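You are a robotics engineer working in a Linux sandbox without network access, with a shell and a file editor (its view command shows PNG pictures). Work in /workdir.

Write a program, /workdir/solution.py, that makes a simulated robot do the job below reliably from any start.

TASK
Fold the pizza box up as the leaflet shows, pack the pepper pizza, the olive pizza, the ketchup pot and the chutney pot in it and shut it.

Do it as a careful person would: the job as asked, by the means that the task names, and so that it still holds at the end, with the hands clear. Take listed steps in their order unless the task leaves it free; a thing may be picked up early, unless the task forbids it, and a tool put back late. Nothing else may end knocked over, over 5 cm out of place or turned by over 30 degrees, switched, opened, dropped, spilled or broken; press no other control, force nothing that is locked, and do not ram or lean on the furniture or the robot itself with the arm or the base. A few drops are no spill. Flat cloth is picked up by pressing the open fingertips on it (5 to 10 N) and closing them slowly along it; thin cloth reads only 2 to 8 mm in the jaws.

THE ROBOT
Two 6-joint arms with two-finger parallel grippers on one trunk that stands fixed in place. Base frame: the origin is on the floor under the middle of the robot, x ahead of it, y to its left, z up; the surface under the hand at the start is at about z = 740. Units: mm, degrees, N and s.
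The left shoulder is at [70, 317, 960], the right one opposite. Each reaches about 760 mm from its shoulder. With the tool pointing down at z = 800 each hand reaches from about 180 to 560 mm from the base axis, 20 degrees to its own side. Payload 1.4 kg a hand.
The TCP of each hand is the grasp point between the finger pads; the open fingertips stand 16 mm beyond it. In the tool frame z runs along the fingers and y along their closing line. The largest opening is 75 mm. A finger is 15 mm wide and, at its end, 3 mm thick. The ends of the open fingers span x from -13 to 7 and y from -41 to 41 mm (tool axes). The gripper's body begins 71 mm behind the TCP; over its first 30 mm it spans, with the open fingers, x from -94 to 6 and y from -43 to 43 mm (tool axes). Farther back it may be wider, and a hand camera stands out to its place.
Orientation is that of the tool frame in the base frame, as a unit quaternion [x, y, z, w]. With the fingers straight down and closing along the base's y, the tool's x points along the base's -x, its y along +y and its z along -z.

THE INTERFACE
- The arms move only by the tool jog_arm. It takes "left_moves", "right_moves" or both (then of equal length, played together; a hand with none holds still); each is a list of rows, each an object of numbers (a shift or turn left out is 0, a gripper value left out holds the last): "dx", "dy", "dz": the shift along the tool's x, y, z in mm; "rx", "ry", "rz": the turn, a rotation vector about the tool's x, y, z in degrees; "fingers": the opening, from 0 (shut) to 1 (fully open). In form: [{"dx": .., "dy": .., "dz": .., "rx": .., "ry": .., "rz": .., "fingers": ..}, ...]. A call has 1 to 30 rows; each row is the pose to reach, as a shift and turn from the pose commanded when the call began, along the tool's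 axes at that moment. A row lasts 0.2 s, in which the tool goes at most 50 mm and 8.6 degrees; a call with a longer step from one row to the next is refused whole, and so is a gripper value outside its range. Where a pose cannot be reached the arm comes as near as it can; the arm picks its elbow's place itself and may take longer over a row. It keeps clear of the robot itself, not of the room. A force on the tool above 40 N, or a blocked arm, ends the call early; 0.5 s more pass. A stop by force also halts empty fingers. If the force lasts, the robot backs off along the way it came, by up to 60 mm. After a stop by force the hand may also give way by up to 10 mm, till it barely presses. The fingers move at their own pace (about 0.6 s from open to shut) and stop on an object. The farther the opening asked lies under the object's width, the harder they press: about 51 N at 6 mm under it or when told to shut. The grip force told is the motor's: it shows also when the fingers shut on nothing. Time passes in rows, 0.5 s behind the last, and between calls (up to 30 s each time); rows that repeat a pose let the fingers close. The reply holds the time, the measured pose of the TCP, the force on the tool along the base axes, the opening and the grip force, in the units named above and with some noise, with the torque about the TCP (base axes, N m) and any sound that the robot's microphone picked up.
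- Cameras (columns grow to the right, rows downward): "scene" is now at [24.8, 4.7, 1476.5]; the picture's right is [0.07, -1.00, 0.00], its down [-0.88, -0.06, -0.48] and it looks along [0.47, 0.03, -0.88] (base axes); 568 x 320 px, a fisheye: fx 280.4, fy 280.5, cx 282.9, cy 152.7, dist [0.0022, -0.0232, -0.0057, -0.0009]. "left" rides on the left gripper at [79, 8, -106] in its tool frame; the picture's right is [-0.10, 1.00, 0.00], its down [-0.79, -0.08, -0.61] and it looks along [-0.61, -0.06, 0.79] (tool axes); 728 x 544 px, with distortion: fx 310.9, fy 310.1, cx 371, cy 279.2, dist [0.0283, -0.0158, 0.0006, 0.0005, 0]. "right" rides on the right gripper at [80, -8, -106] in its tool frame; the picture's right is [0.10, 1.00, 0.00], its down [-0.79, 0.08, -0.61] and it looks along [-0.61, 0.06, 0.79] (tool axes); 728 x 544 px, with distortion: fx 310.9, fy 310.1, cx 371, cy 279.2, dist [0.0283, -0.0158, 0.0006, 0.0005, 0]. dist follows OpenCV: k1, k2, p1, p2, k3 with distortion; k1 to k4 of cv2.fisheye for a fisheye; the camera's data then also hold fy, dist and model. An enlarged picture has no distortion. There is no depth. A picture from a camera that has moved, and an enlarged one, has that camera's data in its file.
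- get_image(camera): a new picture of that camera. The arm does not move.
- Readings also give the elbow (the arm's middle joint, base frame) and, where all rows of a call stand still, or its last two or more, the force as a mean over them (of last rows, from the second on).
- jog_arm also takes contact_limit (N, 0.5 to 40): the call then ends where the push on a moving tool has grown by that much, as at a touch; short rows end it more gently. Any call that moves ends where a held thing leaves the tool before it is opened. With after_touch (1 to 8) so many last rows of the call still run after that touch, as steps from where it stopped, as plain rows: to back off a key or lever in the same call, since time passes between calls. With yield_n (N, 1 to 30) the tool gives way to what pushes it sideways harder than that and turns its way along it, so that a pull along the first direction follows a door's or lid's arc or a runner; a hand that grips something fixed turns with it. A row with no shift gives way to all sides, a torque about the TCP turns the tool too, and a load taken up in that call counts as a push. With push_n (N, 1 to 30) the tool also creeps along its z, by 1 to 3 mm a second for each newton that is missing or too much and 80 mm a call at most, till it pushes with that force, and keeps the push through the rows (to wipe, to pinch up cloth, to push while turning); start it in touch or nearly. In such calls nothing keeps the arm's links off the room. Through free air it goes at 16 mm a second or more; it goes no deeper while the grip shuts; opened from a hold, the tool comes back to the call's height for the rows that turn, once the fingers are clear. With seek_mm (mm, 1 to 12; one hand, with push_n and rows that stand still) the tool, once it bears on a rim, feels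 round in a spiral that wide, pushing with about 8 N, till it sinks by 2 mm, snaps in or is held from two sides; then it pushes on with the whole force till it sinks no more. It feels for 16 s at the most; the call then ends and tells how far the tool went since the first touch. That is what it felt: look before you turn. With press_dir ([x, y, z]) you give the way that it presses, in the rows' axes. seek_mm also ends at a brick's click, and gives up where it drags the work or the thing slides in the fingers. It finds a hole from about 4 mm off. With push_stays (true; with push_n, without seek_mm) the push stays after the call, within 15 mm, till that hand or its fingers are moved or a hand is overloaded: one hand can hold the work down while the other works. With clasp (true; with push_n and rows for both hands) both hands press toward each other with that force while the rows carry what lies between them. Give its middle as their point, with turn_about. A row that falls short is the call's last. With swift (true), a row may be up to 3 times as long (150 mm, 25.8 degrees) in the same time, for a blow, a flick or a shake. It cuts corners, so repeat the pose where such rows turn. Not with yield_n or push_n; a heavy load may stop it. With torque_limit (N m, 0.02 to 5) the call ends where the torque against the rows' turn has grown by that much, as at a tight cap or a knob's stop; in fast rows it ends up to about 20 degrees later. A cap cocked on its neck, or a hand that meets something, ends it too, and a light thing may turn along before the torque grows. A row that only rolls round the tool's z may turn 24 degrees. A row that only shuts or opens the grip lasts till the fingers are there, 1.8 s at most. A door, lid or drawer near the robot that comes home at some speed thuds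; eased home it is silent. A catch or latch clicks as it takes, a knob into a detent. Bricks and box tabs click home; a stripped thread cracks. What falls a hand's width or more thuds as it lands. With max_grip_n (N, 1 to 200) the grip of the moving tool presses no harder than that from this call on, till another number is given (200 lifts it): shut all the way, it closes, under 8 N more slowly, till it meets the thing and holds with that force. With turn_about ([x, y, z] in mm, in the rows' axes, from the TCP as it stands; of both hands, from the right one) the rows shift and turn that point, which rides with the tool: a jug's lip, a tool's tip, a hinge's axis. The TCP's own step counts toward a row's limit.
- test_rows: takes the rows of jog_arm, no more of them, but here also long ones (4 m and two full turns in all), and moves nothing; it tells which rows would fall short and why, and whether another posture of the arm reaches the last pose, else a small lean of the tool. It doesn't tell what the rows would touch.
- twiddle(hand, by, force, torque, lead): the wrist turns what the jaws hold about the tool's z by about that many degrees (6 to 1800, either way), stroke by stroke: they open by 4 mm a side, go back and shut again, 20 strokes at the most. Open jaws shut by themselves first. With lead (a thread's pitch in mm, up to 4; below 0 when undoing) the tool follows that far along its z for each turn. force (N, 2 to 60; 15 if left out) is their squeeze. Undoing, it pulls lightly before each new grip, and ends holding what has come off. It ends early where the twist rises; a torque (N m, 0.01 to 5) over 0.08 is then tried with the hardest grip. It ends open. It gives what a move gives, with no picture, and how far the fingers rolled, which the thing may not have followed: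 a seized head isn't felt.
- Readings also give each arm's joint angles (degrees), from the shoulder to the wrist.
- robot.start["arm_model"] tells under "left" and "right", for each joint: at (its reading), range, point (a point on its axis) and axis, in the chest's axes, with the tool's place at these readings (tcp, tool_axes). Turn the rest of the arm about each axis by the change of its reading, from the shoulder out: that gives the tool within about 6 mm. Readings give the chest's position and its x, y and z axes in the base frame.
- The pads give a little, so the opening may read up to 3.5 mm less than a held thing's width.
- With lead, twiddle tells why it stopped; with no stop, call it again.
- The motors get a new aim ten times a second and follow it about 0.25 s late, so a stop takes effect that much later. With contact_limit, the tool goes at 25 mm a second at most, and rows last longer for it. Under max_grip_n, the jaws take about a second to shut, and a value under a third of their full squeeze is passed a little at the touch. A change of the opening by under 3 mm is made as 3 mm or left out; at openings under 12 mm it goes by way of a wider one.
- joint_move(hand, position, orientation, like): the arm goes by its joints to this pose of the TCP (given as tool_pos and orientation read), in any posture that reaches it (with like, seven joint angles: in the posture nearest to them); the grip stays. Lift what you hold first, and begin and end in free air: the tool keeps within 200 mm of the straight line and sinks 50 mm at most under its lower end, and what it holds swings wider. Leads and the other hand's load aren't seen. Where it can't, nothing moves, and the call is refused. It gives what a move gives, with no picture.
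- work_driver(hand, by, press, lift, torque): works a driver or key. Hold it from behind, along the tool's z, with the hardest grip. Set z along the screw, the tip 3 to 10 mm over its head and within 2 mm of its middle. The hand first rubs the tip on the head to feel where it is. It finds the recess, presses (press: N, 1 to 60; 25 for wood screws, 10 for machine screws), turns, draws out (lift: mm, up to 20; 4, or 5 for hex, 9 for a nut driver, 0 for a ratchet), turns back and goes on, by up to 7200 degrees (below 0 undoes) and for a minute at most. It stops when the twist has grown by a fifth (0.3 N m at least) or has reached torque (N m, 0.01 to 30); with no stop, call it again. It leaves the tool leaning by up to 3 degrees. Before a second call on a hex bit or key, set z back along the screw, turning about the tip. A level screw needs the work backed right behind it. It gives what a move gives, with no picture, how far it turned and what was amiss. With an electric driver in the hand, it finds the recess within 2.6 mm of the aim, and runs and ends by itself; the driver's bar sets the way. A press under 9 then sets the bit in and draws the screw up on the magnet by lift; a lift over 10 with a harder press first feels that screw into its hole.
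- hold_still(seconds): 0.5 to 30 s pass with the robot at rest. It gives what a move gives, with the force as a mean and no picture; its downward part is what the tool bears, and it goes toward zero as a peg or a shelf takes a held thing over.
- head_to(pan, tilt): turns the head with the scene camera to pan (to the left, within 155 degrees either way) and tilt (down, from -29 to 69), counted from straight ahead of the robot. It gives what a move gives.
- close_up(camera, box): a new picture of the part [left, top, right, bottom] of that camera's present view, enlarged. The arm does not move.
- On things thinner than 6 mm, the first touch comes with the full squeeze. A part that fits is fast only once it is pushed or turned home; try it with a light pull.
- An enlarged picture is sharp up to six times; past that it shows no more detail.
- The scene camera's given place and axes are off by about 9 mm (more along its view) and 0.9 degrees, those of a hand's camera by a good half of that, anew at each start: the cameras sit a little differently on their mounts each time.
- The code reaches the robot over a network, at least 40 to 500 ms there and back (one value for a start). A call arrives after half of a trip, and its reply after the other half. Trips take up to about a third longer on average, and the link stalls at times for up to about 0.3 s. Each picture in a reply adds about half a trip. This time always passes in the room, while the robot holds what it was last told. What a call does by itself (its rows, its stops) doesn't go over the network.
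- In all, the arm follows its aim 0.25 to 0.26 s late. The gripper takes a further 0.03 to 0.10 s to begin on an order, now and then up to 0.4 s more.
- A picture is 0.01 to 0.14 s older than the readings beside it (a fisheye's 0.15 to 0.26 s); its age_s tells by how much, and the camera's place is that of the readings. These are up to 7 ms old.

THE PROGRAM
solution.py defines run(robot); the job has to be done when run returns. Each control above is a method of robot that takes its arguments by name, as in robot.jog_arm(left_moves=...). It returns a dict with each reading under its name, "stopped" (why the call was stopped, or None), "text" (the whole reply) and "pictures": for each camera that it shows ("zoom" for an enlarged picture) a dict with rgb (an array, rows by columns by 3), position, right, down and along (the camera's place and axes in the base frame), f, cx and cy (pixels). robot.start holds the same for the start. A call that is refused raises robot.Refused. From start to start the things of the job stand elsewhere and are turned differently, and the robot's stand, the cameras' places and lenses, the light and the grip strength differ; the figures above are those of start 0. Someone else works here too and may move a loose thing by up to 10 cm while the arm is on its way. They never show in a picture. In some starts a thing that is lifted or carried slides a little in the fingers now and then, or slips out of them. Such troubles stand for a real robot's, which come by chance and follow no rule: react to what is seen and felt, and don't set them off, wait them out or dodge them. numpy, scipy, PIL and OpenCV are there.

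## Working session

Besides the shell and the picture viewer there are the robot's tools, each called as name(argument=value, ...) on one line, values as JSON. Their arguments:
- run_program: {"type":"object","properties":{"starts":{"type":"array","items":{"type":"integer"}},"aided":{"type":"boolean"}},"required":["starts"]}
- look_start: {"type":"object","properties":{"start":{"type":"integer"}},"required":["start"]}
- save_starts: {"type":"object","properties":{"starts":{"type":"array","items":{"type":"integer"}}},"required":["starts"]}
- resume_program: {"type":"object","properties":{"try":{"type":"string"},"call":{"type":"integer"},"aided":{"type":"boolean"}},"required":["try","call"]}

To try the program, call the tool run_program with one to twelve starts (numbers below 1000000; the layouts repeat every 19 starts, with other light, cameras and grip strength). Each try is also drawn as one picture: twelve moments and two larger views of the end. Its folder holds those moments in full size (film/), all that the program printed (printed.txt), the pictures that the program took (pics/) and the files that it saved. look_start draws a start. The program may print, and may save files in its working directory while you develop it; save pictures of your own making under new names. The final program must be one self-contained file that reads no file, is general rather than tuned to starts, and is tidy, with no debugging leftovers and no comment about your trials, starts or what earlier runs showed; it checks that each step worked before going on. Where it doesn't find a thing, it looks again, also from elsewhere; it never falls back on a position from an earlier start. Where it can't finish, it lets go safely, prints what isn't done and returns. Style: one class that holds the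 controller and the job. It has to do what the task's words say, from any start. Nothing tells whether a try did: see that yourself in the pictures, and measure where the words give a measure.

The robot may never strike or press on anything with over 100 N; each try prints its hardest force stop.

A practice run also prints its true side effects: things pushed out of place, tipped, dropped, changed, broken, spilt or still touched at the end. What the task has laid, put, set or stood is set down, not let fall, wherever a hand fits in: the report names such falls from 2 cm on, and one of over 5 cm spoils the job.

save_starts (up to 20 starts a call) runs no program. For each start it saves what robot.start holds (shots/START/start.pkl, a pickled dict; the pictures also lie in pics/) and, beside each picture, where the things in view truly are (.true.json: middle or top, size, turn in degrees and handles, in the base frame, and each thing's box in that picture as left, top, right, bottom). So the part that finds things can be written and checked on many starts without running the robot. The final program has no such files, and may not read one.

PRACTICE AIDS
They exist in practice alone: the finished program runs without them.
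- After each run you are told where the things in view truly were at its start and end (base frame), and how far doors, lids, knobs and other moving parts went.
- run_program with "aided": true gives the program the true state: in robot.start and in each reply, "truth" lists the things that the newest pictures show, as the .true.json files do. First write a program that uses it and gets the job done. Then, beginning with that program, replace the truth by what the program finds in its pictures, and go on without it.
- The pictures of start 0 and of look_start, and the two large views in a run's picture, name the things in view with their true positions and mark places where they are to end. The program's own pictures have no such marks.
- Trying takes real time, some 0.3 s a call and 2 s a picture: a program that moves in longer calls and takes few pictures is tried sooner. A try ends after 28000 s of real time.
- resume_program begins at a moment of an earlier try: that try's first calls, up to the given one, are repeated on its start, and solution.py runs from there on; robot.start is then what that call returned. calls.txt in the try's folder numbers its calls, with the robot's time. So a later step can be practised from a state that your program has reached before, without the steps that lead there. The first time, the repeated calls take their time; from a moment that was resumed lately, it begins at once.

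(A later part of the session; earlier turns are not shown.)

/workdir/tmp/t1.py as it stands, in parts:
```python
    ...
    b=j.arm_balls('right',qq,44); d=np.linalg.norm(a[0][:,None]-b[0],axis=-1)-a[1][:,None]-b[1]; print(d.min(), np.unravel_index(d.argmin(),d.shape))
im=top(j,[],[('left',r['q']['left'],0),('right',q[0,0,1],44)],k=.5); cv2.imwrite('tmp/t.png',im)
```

run_program(starts=[38,40,41,42,44,45,48,50,52,53,55], aided=true)

```text
start 38: the program ran to its end; ended at 2351 s after 1097 calls; force stops 2, the hardest at 40 N; side effects: none; picture: runs/082_start38/film.png
truly, at the start (base frame, mm): pizza box middle [340.0, 123.0, 741.0], turned -179.0 degrees; pepper pizza middle [505.0, 614.0, 755.0], turned -40.0 degrees; pizza box inside top [340.0, 122.0, 743.0], turned -179.0 degrees; olive pizza middle [452.0, 547.0, 755.0], turned -36.0 degrees; ketchup pot middle [355.0, 486.0, 760.0], turned -38.0 degrees; chutney pot middle [415.0, 439.0, 760.0], turned -38.0 degrees; pizza box right back ear middle [215.0, 0.0, 741.0], turned to 0.0 degrees (shut 90.0, open 0.0); pizza box back wall middle [342.0, 1.0, 741.0], turned to -0.0 degrees (shut 90.0, open 0.0); pizza box right side middle [213.0, 121.0, 741.0], turned to 0.0 degrees (shut 90.0, open 0.0); pizza box right lid wing middle [227.0, -121.0, 741.0], turned to 0.0 degrees (shut 90.0, open 0.0); pizza box lid middle [344.0, -115.0, 741.0], turned to 0.0 degrees (shut 90.0, open 0.0); pizza box inner wall middle [336.0, 301.0, 741.0], turned to 0.0 degrees (shut 90.0, open 0.0); pizza box wall top middle [337.0, 273.0, 741.0], turned to -0.0 degrees (shut 90.0, open 0.0); pizza box left back ear middle [468.0, 4.0, 741.0], turned to 0.0 degrees (shut 90.0, open 0.0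); pizza box front wall middle [337.0, 245.0, 741.0], turned to -0.0 degrees (shut 90.0, open 0.0); pizza box left side middle [466.0, 126.0, 741.0], turned to 0.0 degrees (shut 90.0, open 0.0)
truly, at the end (base frame, mm): pizza box middle [346.0, -52.0, 741.0], turned -170.0 degrees; pepper pizza middle [376.0, -89.0, 754.0], turned -171.0 degrees; pizza box inside top [346.0, -53.0, 743.0], turned -170.0 degrees; olive pizza middle [365.0, -18.0, 754.0], turned -171.0 degrees; ketchup pot middle [295.0, -102.0, 759.0], turned -120.0 degrees; chutney pot middle [285.0, -30.0, 759.0], turned -121.0 degrees; pizza box right lid wing middle [293.0, -306.0, 761.0], turned to 97.9 degrees (shut 90.0, open 0.0); pizza box lid flap middle [403.0, -387.0, 759.0], turned to 59.5 degrees (shut 90.0, open 0.0); serving tray middle [438.0, 500.0, 747.0], turned -40.0 degrees
truly, parts that move: pizza box right back ear turns from 90 (shut) to 0 (open) degrees: 0 at the start, -51.4 to 144.6 on the way, 85.5 at the end; pizza box back wall turns from 90 (shut) to 0 (open) degrees: -0 at the start, -1 to 0.4 on the way, 0 at the end; pizza box right side turns from 90 (shut) to 0 (open) degrees: 0 at the start, 0 to 154.7 on the way, 89.4 at the end; pizza box right lid wing turns from 90 (shut) to 0 (open) degrees: 0 at the start, 0 to 172 on the way, 97.9 at the end; pizza box lid turns from 90 (shut) to 0 (open) degrees: 0 at the start, -0.1 to 0.1 on the way, 0 at the end; pizza box inner wall turns from 90 (shut) to 0 (open) degrees: 0 at the start, 0 to 111.1 on the way, 98.2 at the end; pizza box wall top turns from 90 (shut) to 0 (open) degrees: -0 at the start, -0 to 98.4 on the way, 80.9 at the end; pizza box left back ear turns from 90 (shut) to 0 (open) degrees: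 0 at the start, -70.7 to 143.6 on the way, 85.1 at the end
fold the left side: the arm was stopped: stopped in row 3 (left hand): the arm was blocked; the commanded pose is now the measured one
fold the left side: the arm was stopped: stopped in row 4 (left hand): the arm was blocked (forearm on something outside); the commanded pose is now the measured one
fold the left side: the arm was stopped: stopped in row 4 (left hand): the arm was blocked; the commanded pose is now the measured one
put the tray back: the arm was stopped: stopped in row 1 (left hand): the force on the tool passed its limit at 40 N (the readings are from after the stop); the commanded pose is now the measured one
put the tray back: the arm was stopped: stopped in row 1 (left hand): the force on the tool passed its limit at 40 N (the readings are from after the stop); the commanded pose is now the measured one
Not done: put the tray back; raise the back wall; shut the lid; press the lid home

start 40: the program ran to its end; ended at 2234 s after 1114 calls; force stops 0; side effects: none; picture: runs/082_start40/film.png
truly, at the start (base frame, mm): pizza box middle [480.0, -288.0, 741.0], turned 166.0 degrees; pepper pizza middle [434.0, 250.0, 755.0], turned 25.0 degrees; pizza box inside top [479.0, -290.0, 743.0], turned 166.0 degrees; olive pizza middle [473.0, 173.0, 755.0], turned 29.0 degrees; ketchup pot middle [487.0, 60.0, 760.0], turned 27.0 degrees; chutney pot middle [555.0, 94.0, 760.0], turned 27.0 degrees; pizza box right front ear middle [387.0, -138.0, 741.0], turned to -0.0 degrees (shut 90.0, open 0.0); pizza box right side middle [357.0, -257.0, 741.0], turned to 0.0 degrees (shut 90.0, open 0.0); pizza box front wall middle [510.0, -170.0, 741.0], turned to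 -0.0 degrees (shut 90.0, open 0.0); pizza box wall top middle [517.0, -143.0, 741.0], turned to -0.0 degrees (shut 90.0, open 0.0); pizza box inner wall middle [524.0, -116.0, 741.0], turned to 0.0 degrees (shut 90.0, open 0.0); blue t-shirt middle [563.0, 499.0, 772.0], its own corners (two of the hem, then the upper outer ends) [[484.0, 495.0, 741.0], [556.0, 503.0, 741.0], [612.0, 401.0, 741.0], [508.0, 576.0, 741.0]], the middle of its top edge [647.0, 477.0, 745.0], 20% lying open; pizza box right back ear middle [327.0, -375.0, 741.0], turned to 0.0 degrees (shut 90.0, open 0.0); pizza box back wall middle [450.0, -406.0, 741.0], turned to -0.0 degrees (shut 90.0, open 0.0); pizza box left front ear middle [633.0, -200.0, 741.0], turned to -0.0 degrees (shut 90.0, open 0.0); pizza box left side middle [603.0, -319.0, 741.0], turned to 0.0 degrees (shut 90.0, open 0.0)
truly, at the end (base frame, mm): pizza box middle [368.0, -136.0, 741.0], turned 179.0 degrees; pizza box right back ear middle [293.0, -228.0, 767.0], turned to 89.6 degrees (shut 90.0, open 0.0)
truly, parts that move: pizza box right front ear turns from 90 (shut) to 0 (open) degrees: -0 at the start, -62 to 143.6 on the way, 89.6 at the end; pizza box right side turns from 90 (shut) to 0 (open) degrees: 0 at the start, 0 to 155.6 on the way, 89.6 at the end; pizza box front wall turns from 90 (shut) to 0 (open) degrees: -0 at the start, -0 to 90.5 on the way, 89.5 at the end; pizza box wall top turns from 90 (shut) to 0 (open) degrees: -0 at the start, -0.1 to 98.3 on the way, 80.5 at the end; pizza box inner wall turns from 90 (shut) to 0 (open) degrees: 0 at the start, -0.1 to 110.4 on the way, 98.6 at the end; pizza box right back ear turns from 90 (shut) to 0 (open) degrees: 0 at the start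, -62 to 143.9 on the way, 89.6 at the end; pizza box back wall turns from 90 (shut) to 0 (open) degrees: -0 at the start, -1 to 90.5 on the way, 87.7 at the end; pizza box left front ear turns from 90 (shut) to 0 (open) degrees: -0 at the start, -75.6 to 131.3 on the way, 89.6 at the end
The box is folded, packed and shut.

start 41: the program ran to its end; ended at 1888 s after 976 calls; force stops 0; side effects: none; picture: runs/082_start41/film.png
truly, at the start (base frame, mm): pizza box middle [327.0, -98.0, 741.0], turned 120.0 degrees; pepper pizza middle [608.0, 298.0, 755.0], turned -3.0 degrees; pizza box inside top [326.0, -99.0, 743.0], turned 120.0 degrees; olive pizza middle [608.0, 212.0, 755.0], turned 1.0 degrees; ketchup pot middle [569.0, 105.0, 760.0], turned -1.0 degrees; chutney pot middle [645.0, 104.0, 760.0], turned -1.0 degrees; pizza box right side middle [264.0, 12.0, 741.0], turned to 0.0 degrees (shut 90.0, open 0.0); pizza box front wall middle [433.0, -37.0, 741.0], turned to -0.0 degrees (shut 90.0, open 0.0); pizza box back wall middle [222.0, -159.0, 741.0], turned to -0.0 degrees (shut 90.0, open 0.0); pizza box wall top middle [457.0, -22.0, 741.0], turned to -0.0 degrees (shut 90.0, open 0.0); pizza box left side middle [391.0, -207.0, 741.0], turned to 0.0 degrees (shut 90.0, open 0.0); pizza box right front ear middle [370.0, 73.0, 741.0], turned to -0.0 degrees (shut 90.0, open 0.0); pizza box inner wall middle [481.0, -8.0, 741.0], turned to 0.0 degrees (shut 90.0, open 0.0); pizza box right back ear middle [159.0, -49.0, 741.0], turned to 0.0 degrees (shut 90.0, open 0.0); pizza box left front ear middle [497.0, -146.0, 741.0], turned to -0.0 degrees (shut 90.0, open 0.0); pizza box left back ear middle [286.0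, -268.0, 741.0], turned to 0.0 degrees (shut 90.0, open 0.0)
truly, at the end (base frame, mm): pizza box middle [402.0, 122.0, 741.0], turned 172.0 degrees
truly, parts that move: pizza box right side turns from 90 (shut) to 0 (open) degrees: 0 at the start, 0 to 153 on the way, 89.4 at the end; pizza box front wall turns from 90 (shut) to 0 (open) degrees: -0 at the start, -0 to 90.8 on the way, 89.5 at the end; pizza box back wall turns from 90 (shut) to 0 (open) degrees: -0 at the start, -0.9 to 91.3 on the way, 87.6 at the end; pizza box wall top turns from 90 (shut) to 0 (open) degrees: -0 at the start, -0 to 98.3 on the way, 81.3 at the end; pizza box left side turns from 90 (shut) to 0 (open) degrees: 0 at the start, 0 to 159.2 on the way, 89.4 at the end; pizza box right front ear turns from 90 (shut) to 0 (open) degrees: -0 at the start, -46.3 to 144.1 on the way, 89.6 at the end; pizza box inner wall turns from 90 (shut) to 0 (open) degrees: 0 at the start, 0 to 109.1 on the way, 97.8 at the end; pizza box right back ear turns from 90 (shut) to 0 (open) degrees: 0 at the start, -53.1 to 143.8 on the way, 89.6 at the end
The box is folded, packed and shut.

start 42: the program ran to its end; ended at 1866 s after 903 calls; force stops 0; side effects: none; picture: runs/082_start42/film.png
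truly, at the start (base frame, mm): pizza box middle [283.0, -137.0, 741.0], turned 130.0 degrees; pepper pizza middle [623.0, 33.0, 755.0], turned -137.0 degrees; pizza box inside top [282.0, -139.0, 743.0], turned 130.0 degrees; olive pizza middle [563.0, 94.0, 755.0], turned -133.0 degrees; ketchup pot middle [514.0, 197.0, 760.0], turned -135.0 degrees; chutney pot middle [460.0, 144.0, 760.0], turned -135.0 degrees; pizza box front wall middle [376.0, -59.0, 741.0], turned to -0.0 degrees (shut 90.0, open 0.0); pizza box wall top middle [398.0, -41.0, 741.0], turned to -0.0 degrees (shut 90.0, open 0.0); pizza box left side middle [365.0, -234.0, 741.0], turned to 0.0 degrees (shut 90.0, open 0.0); pizza box right side middle [201.0, -41.0, 741.0], turned to 0.0 degrees (shut 90.0, open 0.0); pizza box right front ear middle [295.0, 38.0, 741.0], turned to -0.0 degrees (shut 90.0, open 0.0); pizza box inner wall middle [419.0, -23.0, 741.0], turned to 0.0 degrees (shut 90.0, open 0.0); pizza box left front ear middle [458.0, -155.0, 741.0], turned to -0.0 degrees (shut 90.0, open 0.0); pizza box back wall middle [190.0, -216.0, 741.0], turned to -0.0 degrees (shut 90.0, open 0.0); pizza box left back ear middle [272.0, -312.0, 741.0], turned to 0.0 degrees (shut 90.0, open 0.0); serving tray middle [550.0, 107.0, 747.0], turned -135.0 degrees
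truly, at the end (base frame, mm): pizza box middle [354.0, -32.0, 741.0], turned 176.0 degrees
truly, parts that move: pizza box front wall turns from 90 (shut) to 0 (open) degrees: -0 at the start, -0 to 91.2 on the way, 89.5 at the end; pizza box wall top turns from 90 (shut) to 0 (open) degrees: -0 at the start, -0 to 97.7 on the way, 81.6 at the end; pizza box left side turns from 90 (shut) to 0 (open) degrees: 0 at the start, 0 to 158 on the way, 90 at the end; pizza box right side turns from 90 (shut) to 0 (open) degrees: 0 at the start, 0 to 148.8 on the way, 89.6 at the end; pizza box right front ear turns from 90 (shut) to 0 (open) degrees: -0 at the start, -29.9 to 143.9 on the way, 89.6 at the end; pizza box inner wall turns from 90 (shut) to 0 (open) degrees: 0 at the start, 0 to 110.1 on the way, 97.5 at the end; pizza box left front ear turns from 90 (shut) to 0 (open) degrees: -0 at the start, -69.5 to 130.5 on the way, 89.6 at the end; pizza box back wall turns from 90 (shut) to 0 (open) degrees: -0 at the start, -1 to 90.6 on the way, 88 at the end
The box is folded, packed and shut.

start 44: the program ran to its end; ended at 2095 s after 1031 calls; force stops 0; side effects: none; picture: runs/082_start44/film.png
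truly, at the start (base frame, mm): pizza box middle [341.0, -292.0, 741.0], turned 178.0 degrees; pepper pizza middle [463.0, 51.0, 755.0], turned 167.0 degrees; pizza box inside top [341.0, -294.0, 743.0], turned 178.0 degrees; olive pizza middle [480.0, 136.0, 755.0], turned 171.0 degrees; ketchup pot middle [538.0, 235.0, 760.0], turned 169.0 degrees; chutney pot middle [463.0, 249.0, 760.0], turned 169.0 degrees; blue t-shirt middle [463.0, 499.0, 772.0], its own corners (two of the hem, then the upper outer ends) [[384.0, 495.0, 741.0], [456.0, 503.0, 741.0], [512.0, 401.0, 741.0], [408.0, 576.0, 741.0]], the middle of its top edge [547.0, 477.0, 745.0], 20% lying open; pizza box right front ear middle [218.0, -166.0, 741.0], turned to -0.0 degrees (shut 90.0, open 0.0); pizza box inner wall middle [346.0, -114.0, 741.0], turned to 0.0 degrees (shut 90.0, open 0.0); pizza box wall top middle [345.0, -142.0, 741.0], turned to -0.0 degrees (shut 90.0, open 0.0); pizza box front wall middle [344.0, -171.0, 741.0], turned to -0.0 degrees (shut 90.0, open 0.0); pizza box right side middle [214.0, -289.0, 741.0], turned to 0.0 degrees (shut 90.0, open 0.0); pizza box left front ear middle [471.0, -173.0, 741.0], turned to -0.0 degrees (shut 90.0, open 0.0); pizza box left side middle [467.0, -296.0, 741.0], turned to 0.0 degrees (shut 90.0, open 0.0); pizza box right back ear middle [211.0, -410.0, 741.0], turned to 0.0 degrees (shut 90.0, open 0.0); serving tray middle [483.0, 153.0, 747.0], turned 169.0 degrees
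truly, at the end (base frame, mm): pizza box middle [380.0, -99.0, 741.0], turned 166.0 degrees; olive pizza middle [413.0, -76.0, 754.0], turned 167.0 degrees; chutney pot middle [339.0, -56.0, 759.0], turned 127.0 degrees; blue t-shirt middle [463.0, 499.0, 772.0], its own corners (two of the hem, then the upper outer ends) [[384.0, 495.0, 741.0], [456.0, 503.0, 741.0], [512.0, 401.0, 741.0], [408.0, 576.0, 741.0]], the middle of its top edge [547.0, 477.0, 745.0], 20% lying open
truly, parts that move: pizza box right front ear turns from 90 (shut) to 0 (open) degrees: -0 at the start, -49.8 to 145.4 on the way, 89.6 at the end; pizza box inner wall turns from 90 (shut) to 0 (open) degrees: 0 at the start, 0 to 109.4 on the way, 97.4 at the end; pizza box wall top turns from 90 (shut) to 0 (open) degrees: -0 at the start, -0 to 98.5 on the way, 81.7 at the end; pizza box front wall turns from 90 (shut) to 0 (open) degrees: -0 at the start, -0 to 90.9 on the way, 89.5 at the end; pizza box right side turns from 90 (shut) to 0 (open) degrees: 0 at the start, 0 to 154 on the way, 89.5 at the end; pizza box left front ear turns from 90 (shut) to 0 (open) degrees: -0 at the start, -72.9 to 131.6 on the way, 89.6 at the end; pizza box left side turns from 90 (shut) to 0 (open) degrees: 0 at the start, 0 to 159.1 on the way, 89.5 at the end; pizza box right back ear turns from 90 (shut) to 0 (open) degrees: 0 at the start, -56.7 to 144 on the way, 90.3 at the end
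The box is folded, packed and shut.

start 45: the program ran to its end; ended at 2714 s after 1194 calls; force stops 0; side effects: none; picture: runs/082_start45/film.png
truly, at the start (base frame, mm): pizza box middle [432.0, -180.0, 741.0], turned 141.0 degrees; pepper pizza middle [371.0, 109.0, 755.0], turned 155.0 degrees; pizza box inside top [431.0, -182.0, 743.0], turned 141.0 degrees; olive pizza middle [405.0, 188.0, 755.0], turned 159.0 degrees; ketchup pot middle [482.0, 273.0, 760.0], turned 157.0 degrees; chutney pot middle [412.0, 303.0, 760.0], turned 157.0 degrees; serving tray middle [412.0, 205.0, 747.0], turned 157.0 degrees; pizza box right side middle [333.0, -101.0, 741.0], turned to 0.0 degrees (shut 90.0, open 0.0); pizza box right back ear middle [258.0, -196.0, 741.0], turned to 0.0 degrees (shut 90.0, open 0.0); pizza box right front ear middle [410.0, -5.0, 741.0], turned to 0.0 degrees (shut 90.0, open 0.0); pizza box back wall middle [356.0, -275.0, 741.0], turned to -0.0 degrees (shut 90.0, open 0.0); pizza box right lid wing middle [190.0, -296.0, 741.0], turned to 0.0 degrees (shut 90.0, open 0.0); pizza box front wall middle [508.0, -85.0, 741.0], turned to -0.0 degrees (shut 90.0, open 0.0); pizza box wall top middle [526.0, -63.0, 741.0], turned to -0.0 degrees (shut 90.0, open 0.0); pizza box inner wall middle [544.0, -41.0, 741.0], turned to -0.0 degrees (shut 90.0, open 0.0); pizza box lid middle [283.0, -366.0, 741.0], turned to -0.0 degrees (shut 90.0, open 0.0)
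truly, at the end (base frame, mm): pizza box middle [394.0, -101.0, 741.0], turned -176.0 degrees; olive pizza middle [421.0, -68.0, 754.0], turned -177.0 degrees; chutney pot middle [338.0, -77.0, 759.0], turned 102.0 degrees
truly, parts that move: pizza box right side turns from 90 (shut) to 0 (open) degrees: 0 at the start, 0 to 158.6 on the way, 89.6 at the end; pizza box right back ear turns from 90 (shut) to 0 (open) degrees: 0 at the start, -71.4 to 143.6 on the way, 89.5 at the end; pizza box right front ear turns from 90 (shut) to 0 (open) degrees: 0 at the start, -67.9 to 142.9 on the way, 89.6 at the end; pizza box back wall turns from 90 (shut) to 0 (open) degrees: -0 at the start, -1 to 90.5 on the way, 87.6 at the end; pizza box right lid wing turns from 90 (shut) to 0 (open) degrees: 0 at the start, 0 to 172 on the way, 97.7 at the end; pizza box front wall turns from 90 (shut) to 0 (open) degrees: -0 at the start, -0 to 90.8 on the way, 89.4 at the end; pizza box wall top turns from 90 (shut) to 0 (open) degrees: -0 at the start, -0.1 to 98.4 on the way, 89.3 at the end; pizza box inner wall turns from 90 (shut) to 0 (open) degrees: -0 at the start, -0 to 110.1 on the way, 89.9 at the end
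The box is folded, packed and shut.

start 48: the program ran to its end; ended at 2113 s after 987 calls; force stops 0; side effects: none; picture: runs/082_start48/film.png
truly, at the start (base frame, mm): pizza box middle [283.0, -199.0, 741.0], turned 177.0 degrees; pepper pizza middle [404.0, 98.0, 755.0], turned 107.0 degrees; pizza box inside top [283.0, -201.0, 743.0], turned 177.0 degrees; olive pizza middle [485.0, 126.0, 755.0], turned 111.0 degrees; ketchup pot middle [599.0, 125.0, 760.0], turned 109.0 degrees; chutney pot middle [575.0, 197.0, 760.0], turned 109.0 degrees; pizza box front wall middle [290.0, -78.0, 741.0], turned to -0.0 degrees (shut 90.0, open 0.0); pizza box wall top middle [292.0, -50.0, 741.0], turned to -0.0 degrees (shut 90.0, open 0.0); pizza box left side middle [409.0, -207.0, 741.0], turned to 0.0 degrees (shut 90.0, open 0.0); pizza box inner wall middle [293.0, -22.0, 741.0], turned to 0.0 degrees (shut 90.0, open 0.0); pizza box left front ear middle [416.0, -85.0, 741.0], turned to -0.0 degrees (shut 90.0, open 0.0); pizza box right side middle [156.0, -192.0, 741.0], turned to -0.0 degrees (shut 90.0, open 0.0); pizza box right front ear middle [164.0, -70.0, 741.0], turned to -0.0 degrees (shut 90.0, open 0.0); pizza box back wall middle [276.0, -321.0, 741.0], turned to -0.0 degrees (shut 90.0, open 0.0); pizza box left back ear middle [402.0, -328.0, 741.0], turned to 0.0 degrees (shut 90.0, open 0.0); serving tray middle [502.0, 132.0, 747.0], turned 109.0 degrees
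truly, at the end (base frame, mm): pizza box middle [366.0, -86.0, 741.0], turned -169.0 degrees; pepper pizza middle [402.0, -128.0, 754.0], turned 8.0 degrees; pizza box inside top [366.0, -87.0, 743.0], turned -169.0 degrees; olive pizza middle [398.0, -57.0, 754.0], turned -174.0 degrees; ketchup pot middle [314.0, -139.0, 759.0], turned 92.0 degrees; chutney pot middle [301.0, -66.0, 759.0], turned 89.0 degrees; blue t-shirt middle [413.0, 549.0, 772.0], its own corners (two of the hem, then the upper outer ends) [[334.0, 545.0, 741.0], [406.0, 553.0, 741.0], [462.0, 451.0, 741.0], [358.0, 626.0, 741.0]], the middle of its top edge [497.0, 527.0, 745.0], 20% lying open; pizza box right lid wing middle [290.0, -196.0, 871.0], turned to 94.6 degrees (shut 90.0, open 0.0); pizza box lid flap middle [381.0, -164.0, 968.0], turned to 60.1 degrees (shut 90.0, open 0.0); pizza box lid middle [388.0, -197.0, 871.0], turned to 48.2 degrees (shut 90.0, open 0.0)
truly, parts that move: pizza box front wall turns from 90 (shut) to 0 (open) degrees: -0 at the start, -0 to 90.6 on the way, 89.5 at the end; pizza box wall top turns from 90 (shut) to 0 (open) degrees: -0 at the start, -0 to 98.4 on the way, 82.4 at the end; pizza box left side turns from 90 (shut) to 0 (open) degrees: 0 at the start, 0 to 153.6 on the way, 89.6 at the end; pizza box inner wall turns from 90 (shut) to 0 (open) degrees: 0 at the start, 0 to 106.2 on the way, 96.8 at the end; pizza box left front ear turns from 90 (shut) to 0 (open) degrees: -0 at the start, -55.4 to 144.3 on the way, 89.6 at the end; pizza box right side turns from 90 (shut) to 0 (open) degrees: -0 at the start, -0 to 147.9 on the way, 89.6 at the end; pizza box right front ear turns from 90 (shut) to 0 (open) degrees: -0 at the start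, -33.5 to 144.7 on the way, 89.6 at the end; pizza box back wall turns from 90 (shut) to 0 (open) degrees: -0 at the start, -1.2 to 91.3 on the way, 61 at the end
shut the lid: the box is not as it was
The box is folded, packed and shut.

start 50: the program ran to its end; ended at 2093 s after 1070 calls; force stops 0; side effects: none; picture: runs/082_start50/film.png
truly, at the start (base frame, mm): pizza box middle [360.0, -79.0, 741.0], turned 134.0 degrees; pepper pizza middle [713.0, -39.0, 755.0], turned -149.0 degrees; pizza box inside top [359.0, -80.0, 743.0], turned 134.0 degrees; olive pizza middle [666.0, 33.0, 755.0], turned -145.0 degrees; ketchup pot middle [638.0, 144.0, 760.0], turned -147.0 degrees; chutney pot middle [575.0, 102.0, 760.0], turned -147.0 degrees; pizza box right front ear middle [359.0, 97.0, 741.0], turned to -0.0 degrees (shut 90.0, open 0.0); pizza box left back ear middle [362.0, -254.0, 741.0], turned to 0.0 degrees (shut 90.0, open 0.0); pizza box back wall middle [273.0, -164.0, 741.0], turned to -0.0 degrees (shut 90.0, open 0.0); pizza box left side middle [449.0, -169.0, 741.0], turned to 0.0 degrees (shut 90.0, open 0.0); pizza box left lid wing middle [269.0, -331.0, 741.0], turned to 0.0 degrees (shut 90.0, open 0.0); pizza box lid middle [190.0, -246.0, 741.0], turned to 0.0 degrees (shut 90.0, open 0.0); pizza box inner wall middle [487.0, 46.0, 741.0], turned to 0.0 degrees (shut 90.0, open 0.0); pizza box right side middle [272.0, 12.0, 741.0], turned to 0.0 degrees (shut 90.0, open 0.0); pizza box wall top middle [467.0, 26.0, 741.0], turned to -0.0 degrees (shut 90.0, open 0.0); pizza box front wall middle [447.0, 6.0, 741.0], turned to -0.0 degrees (shut 90.0, open 0.0)
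truly, at the end (base frame, mm): pizza box middle [394.0, 42.0, 741.0], turned -177.0 degrees; box leaflet middle [502.0, -408.0, 873.0], turned -140.0 degrees
truly, parts that move: pizza box right front ear turns from 90 (shut) to 0 (open) degrees: -0 at the start, -25.8 to 142.2 on the way, 89.6 at the end; pizza box left back ear turns from 90 (shut) to 0 (open) degrees: 0 at the start, -69.5 to 145.3 on the way, 89.5 at the end; pizza box back wall turns from 90 (shut) to 0 (open) degrees: -0 at the start, -0.2 to 90.5 on the way, 88 at the end; pizza box left side turns from 90 (shut) to 0 (open) degrees: 0 at the start, 0 to 158.1 on the way, 90.6 at the end; pizza box left lid wing turns from 90 (shut) to 0 (open) degrees: 0 at the start, 0 to 172 on the way, 97.9 at the end; pizza box lid turns from 90 (shut) to 0 (open) degrees: 0 at the start, 0 to 94.1 on the way, 94.1 at the end; pizza box inner wall turns from 90 (shut) to 0 (open) degrees: 0 at the start, 0 to 108.1 on the way, 97 at the end; pizza box right side turns from 90 (shut) to 0 (open) degrees: 0 at the start, 0 to 147.9 on the way, 89.6 at the end
raise the back wall: the arm was stopped: stopped in row 4 (right hand): the arm was blocked (forearm on something outside); the commanded pose is now the measured one
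raise the back wall: the arm was stopped: stopped in row 3 (right hand): the arm was blocked; the commanded pose is now the measured one
The box is folded, packed and shut.

start 52: the program ran to its end; ended at 1791 s after 943 calls; force stops 0; side effects: none; picture: runs/082_start52/film.png
truly, at the start (base frame, mm): pizza box middle [387.0, -235.0, 741.0], turned 176.0 degrees; pepper pizza middle [515.0, 113.0, 755.0], turned -111.0 degrees; pizza box inside top [387.0, -237.0, 743.0], turned 176.0 degrees; olive pizza middle [434.0, 141.0, 755.0], turned -107.0 degrees; ketchup pot middle [344.0, 212.0, 760.0], turned -109.0 degrees; chutney pot middle [320.0, 140.0, 760.0], turned -109.0 degrees; serving tray middle [417.0, 147.0, 747.0], turned -109.0 degrees; pizza box inner wall middle [399.0, -57.0, 741.0], turned to 0.0 degrees (shut 90.0, open 0.0); pizza box right front ear middle [269.0, -104.0, 741.0], turned to -0.0 degrees (shut 90.0, open 0.0); pizza box wall top middle [397.0, -85.0, 741.0], turned to -0.0 degrees (shut 90.0, open 0.0); pizza box front wall middle [395.0, -113.0, 741.0], turned to -0.0 degrees (shut 90.0, open 0.0); pizza box right side middle [260.0, -226.0, 741.0], turned to -0.0 degrees (shut 90.0, open 0.0); pizza box left front ear middle [521.0, -121.0, 741.0], turned to -0.0 degrees (shut 90.0, open 0.0); pizza box right back ear middle [252.0, -347.0, 741.0], turned to 0.0 degrees (shut 90.0, open 0.0); pizza box back wall middle [378.0, -356.0, 741.0], turned to -0.0 degrees (shut 90.0, open 0.0); pizza box left side middle [513.0, -244.0, 741.0], turned to 0.0 degrees (shut 90.0, open 0.0)
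truly, at the end (base frame, mm): pizza box middle [365.0, -65.0, 741.0], turned 171.0 degrees
truly, parts that move: pizza box inner wall turns from 90 (shut) to 0 (open) degrees: 0 at the start, 0 to 109.6 on the way, 97.6 at the end; pizza box right front ear turns from 90 (shut) to 0 (open) degrees: -0 at the start, -75.8 to 144.3 on the way, 89.6 at the end; pizza box wall top turns from 90 (shut) to 0 (open) degrees: -0 at the start, -0 to 98.4 on the way, 81.5 at the end; pizza box front wall turns from 90 (shut) to 0 (open) degrees: -0 at the start, -0 to 91.1 on the way, 89.5 at the end; pizza box right side turns from 90 (shut) to 0 (open) degrees: -0 at the start, -0 to 160 on the way, 89.5 at the end; pizza box left front ear turns from 90 (shut) to 0 (open) degrees: -0 at the start, -54.1 to 131.6 on the way, 89.6 at the end; pizza box right back ear turns from 90 (shut) to 0 (open) degrees: 0 at the start, -75.7 to 143.6 on the way, 89.4 at the end; pizza box back wall turns from 90 (shut) to 0 (open) degrees: -0 at the start, -1 to 90.5 on the way, 87.6 at the end
The box is folded, packed and shut.

start 53: the program ran to its end; ended at 2196 s after 968 calls; force stops 0; side effects: none; picture: runs/082_start53/film.png
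truly, at the start (base frame, mm): pizza box middle [307.0, -143.0, 741.0], turned 116.0 degrees; pepper pizza middle [650.0, 54.0, 755.0], turned -169.0 degrees; pizza box inside top [306.0, -144.0, 743.0], turned 116.0 degrees; olive pizza middle [630.0, 137.0, 755.0], turned -165.0 degrees; ketchup pot middle [642.0, 251.0, 760.0], turned -167.0 degrees; chutney pot middle [568.0, 234.0, 760.0], turned -167.0 degrees; pizza box right side middle [252.0, -30.0, 741.0], turned to 0.0 degrees (shut 90.0, open 0.0); pizza box front wall middle [417.0, -90.0, 741.0], turned to -0.0 degrees (shut 90.0, open 0.0); pizza box right front ear middle [362.0, 24.0, 741.0], turned to -0.0 degrees (shut 90.0, open 0.0); pizza box wall top middle [442.0, -78.0, 741.0], turned to -0.0 degrees (shut 90.0, open 0.0); pizza box inner wall middle [467.0, -65.0, 741.0], turned to 0.0 degrees (shut 90.0, open 0.0); pizza box back wall middle [198.0, -197.0, 741.0], turned to -0.0 degrees (shut 90.0, open 0.0); pizza box left side middle [363.0, -257.0, 741.0], turned to 0.0 degrees (shut 90.0, open 0.0); pizza box left front ear middle [473.0, -203.0, 741.0], turned to -0.0 degrees (shut 90.0, open 0.0); pizza box left back ear middle [254.0, -310.0, 741.0], turned to 0.0 degrees (shut 90.0, open 0.0); pizza box lid middle [93.0, -248.0, 741.0], turned to 0.0 degrees (shut 90.0, open 0.0)
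truly, at the end (base frame, mm): pizza box middle [414.0, 49.0, 741.0], turned 171.0 degrees; box leaflet middle [476.0, -424.0, 873.0], turned -137.0 degrees
truly, parts that move: pizza box right side turns from 90 (shut) to 0 (open) degrees: 0 at the start, 0 to 148.7 on the way, 89.3 at the end; pizza box front wall turns from 90 (shut) to 0 (open) degrees: -0 at the start, -0 to 90.7 on the way, 89.5 at the end; pizza box right front ear turns from 90 (shut) to 0 (open) degrees: -0 at the start, -29.2 to 141.7 on the way, 89.6 at the end; pizza box wall top turns from 90 (shut) to 0 (open) degrees: -0 at the start, -0 to 98.4 on the way, 81.2 at the end; pizza box inner wall turns from 90 (shut) to 0 (open) degrees: 0 at the start, 0 to 108.7 on the way, 97.9 at the end; pizza box back wall turns from 90 (shut) to 0 (open) degrees: -0 at the start, -0.6 to 90.5 on the way, 87.6 at the end; pizza box left side turns from 90 (shut) to 0 (open) degrees: 0 at the start, 0 to 158.7 on the way, 89.3 at the end; pizza box left front ear turns from 90 (shut) to 0 (open) degrees: -0 at the start, -71.6 to 144.3 on the way, 89.6 at the end
The box is folded, packed and shut.

start 55: the program ran to its end; ended at 2022 s after 1109 calls; force stops 0; side effects: none; picture: runs/082_start55/film.png
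truly, at the start (base frame, mm): pizza box middle [436.0, -300.0, 741.0], turned 150.0 degrees; pepper pizza middle [511.0, 205.0, 755.0], turned 0.0 degrees; pizza box inside top [435.0, -301.0, 743.0], turned 150.0 degrees; olive pizza middle [514.0, 119.0, 755.0], turned 4.0 degrees; ketchup pot middle [479.0, 10.0, 760.0], turned 2.0 degrees; chutney pot middle [555.0, 13.0, 760.0], turned 2.0 degrees; pizza box right side middle [326.0, -236.0, 741.0], turned to 0.0 degrees (shut 90.0, open 0.0); pizza box right front ear middle [388.0, -130.0, 741.0], turned to -0.0 degrees (shut 90.0, open 0.0); pizza box right back ear middle [266.0, -341.0, 741.0], turned to 0.0 degrees (shut 90.0, open 0.0); pizza box front wall middle [497.0, -194.0, 741.0], turned to -0.0 degrees (shut 90.0, open 0.0); pizza box back wall middle [375.0, -405.0, 741.0], turned to -0.0 degrees (shut 90.0, open 0.0); pizza box wall top middle [511.0, -170.0, 741.0], turned to -0.0 degrees (shut 90.0, open 0.0); blue t-shirt middle [513.0, 449.0, 772.0], its own corners (two of the hem, then the upper outer ends) [[434.0, 445.0, 741.0], [506.0, 453.0, 741.0], [562.0, 351.0, 741.0], [458.0, 526.0, 741.0]], the middle of its top edge [597.0, 427.0, 745.0], 20% lying open; pizza box inner wall middle [525.0, -146.0, 741.0], turned to 0.0 degrees (shut 90.0, open 0.0); pizza box right lid wing middle [214.0, -450.0, 741.0], turned to 0.0 degrees (shut 90.0, open 0.0); pizza box left side middle [546.0, -363.0, 741.0], turned to 0.0 degrees (shut 90.0, open 0.0)
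truly, at the end (base frame, mm): pizza box middle [325.0, 99.0, 741.0], turned -179.0 degrees; pizza box right front ear middle [251.0, 191.0, 767.0], turned to 89.6 degrees (shut 90.0, open 0.0); pizza box wall top middle [323.0, 192.0, 792.0], turned to 81.8 degrees (shut 90.0, open 0.0)
truly, parts that move: pizza box right side turns from 90 (shut) to 0 (open) degrees: 0 at the start, 0 to 160.3 on the way, 89.2 at the end; pizza box right front ear turns from 90 (shut) to 0 (open) degrees: -0 at the start, -76.9 to 143.8 on the way, 89.6 at the end; pizza box right back ear turns from 90 (shut) to 0 (open) degrees: 0 at the start, -76.8 to 144.1 on the way, 89.5 at the end; pizza box front wall turns from 90 (shut) to 0 (open) degrees: -0 at the start, -0.6 to 90.5 on the way, 89.5 at the end; pizza box back wall turns from 90 (shut) to 0 (open) degrees: -0 at the start, -0.5 to 90.5 on the way, 87.5 at the end; pizza box wall top turns from 90 (shut) to 0 (open) degrees: -0 at the start, -0.1 to 98.4 on the way, 81.8 at the end; pizza box inner wall turns from 90 (shut) to 0 (open) degrees: 0 at the start, -0.7 to 111.4 on the way, 97.3 at the end; pizza box right lid wing turns from 90 (shut) to 0 (open) degrees: 0 at the start, 0 to 172 on the way, 97.2 at the end
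The box is folded, packed and shut.
```

```bash
cd /workdir; cp -r src src_ctx15
tmp/g 082_start48 940 1000 "LOOKED|TROUBLE|fit|MISS|plan|place|^[0-9]+ (behind|120|145|160|off|wall 90)" 210 | head -30
```

```text
940 fit 96 scene 11.0 [-0.4 1 0.3 0 ] {'BW': -2, 'L': 2} {} 84
940 LOOKED raise the back wall FW=90 WT=82 LS=89 IW=97 LFE=90 RS=89 RFE=90 BW=50 LBE=86 L=44 F=60 LW=98 RW=96 RBE=86 box[448 -147 170] SEEN FW90 WT84 IW96 BW48 L46 F62 RS90 RFE90 RBE74 RW96 LS90 LFE90 LBE83 LW1
940 place shut the lid inf 2.95 [369.9 -122 193.2] box [449.9 -142 170.7]
943 fit 97 left 11.0 [-0.5 1.5 1.1 -0.9] {} {} 74
963 fit 98 scene 11.0 [-0.6 -0.1 -0 -0 ] {} {} 83
963 plan shut the lid 1.24 l{'x': 0, 'lean': 10, 'flip': -1, 'back': -36} r{'spot': [0.0, 107.0, 0.0], 'lean': 0, 'flip': 1} box [374.6 -122.6 193.4]
967 fit 99 left 11.0 [1.1 -0.4 0.7 2 ] {'BW': 2, 'L': -1} {} 76
980 MISS 100 left 11.0 [8.5 -30.6 3.4 -0.1] {'L': -1, 'F': -13} {'F': (71, 57)} 14
980 MISS 100 left 35 [12.9 0.6 2.7 -1 ] {'L': 17, 'F': 8} {'L': (57, 74)} 55
980 TROUBLE Trouble('the box is not as it was')
986 MISS 101 scene 11.0 [6.1 -36 1.1 -0.1] {'L': 36, 'F': -19} {'L': (48, 85), 'F': (60, 41)} 59
986 MISS 101 scene 30 [6 -35.1 1.1 -0.1] {'L': 36, 'F': -19} {'L': (48, 85), 'F': (60, 41)} 60
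986 MISS 101 scene 11.0 [5.5 -34.5 0.8 -0.1] {'L': 37, 'F': -19} {'L': (48, 85), 'F': (60, 41)} 60
987 MISS 102 scene 100 [1.7 -16 1.5 -0 ] {'BW': -17, 'L': -16, 'F': 0, 'RBE': 0, 'RW': -4, 'LBE': -3, 'LW': 1} {'L': (48, 32)} 58
987 MISS 102 scene 11.0 [-0.7 -5.9 0.4 -0 ] {'BW': -17, 'L': 67, 'F': -19, 'RBE': 0, 'RW': -8, 'LBE': 1, 'LW': 0} {'L': (48, 115), 'F': (60, 41)} 69
987 LOOKED shut the lid FW=90 WT=82 LS=90 IW=97 LFE=90 RS=90 RFE=90 BW=61 LBE=86 L=48 F=60 LW=97 RW=95 RBE=85 box[366 -86 -169] SEEN FW90 WT84 IW96 BW71 L115 F41 RS90 RFE90 RBE74 RW87 LS90 LFE90 LBE84 LW100
```

```bash
cd /workdir; python - <<'E'
import cv2,numpy as np,glob
ims=[]
for s in (38,40,41,42,44,45,48,50,52,53,55):
    im=cv2.imread(f'runs/082_start{s}/film.png'); a=im[im.shape[0]-385:im.shape[0]-15,:640]
    a=cv2.resize(a[20:330,60:580],(416,248),interpolation=cv2.INTER_AREA); cv2.putText(a,str(s),(5,20),0,.7,(0,0,255),2); ims.append(a)
ims.append(ims[0]*0); cv2.imwrite('tmp/t.png',np.vstack([np.hstack(ims[i:i+3]) for i in range(0,12,3)]))
E
```

```text
(no output)
```

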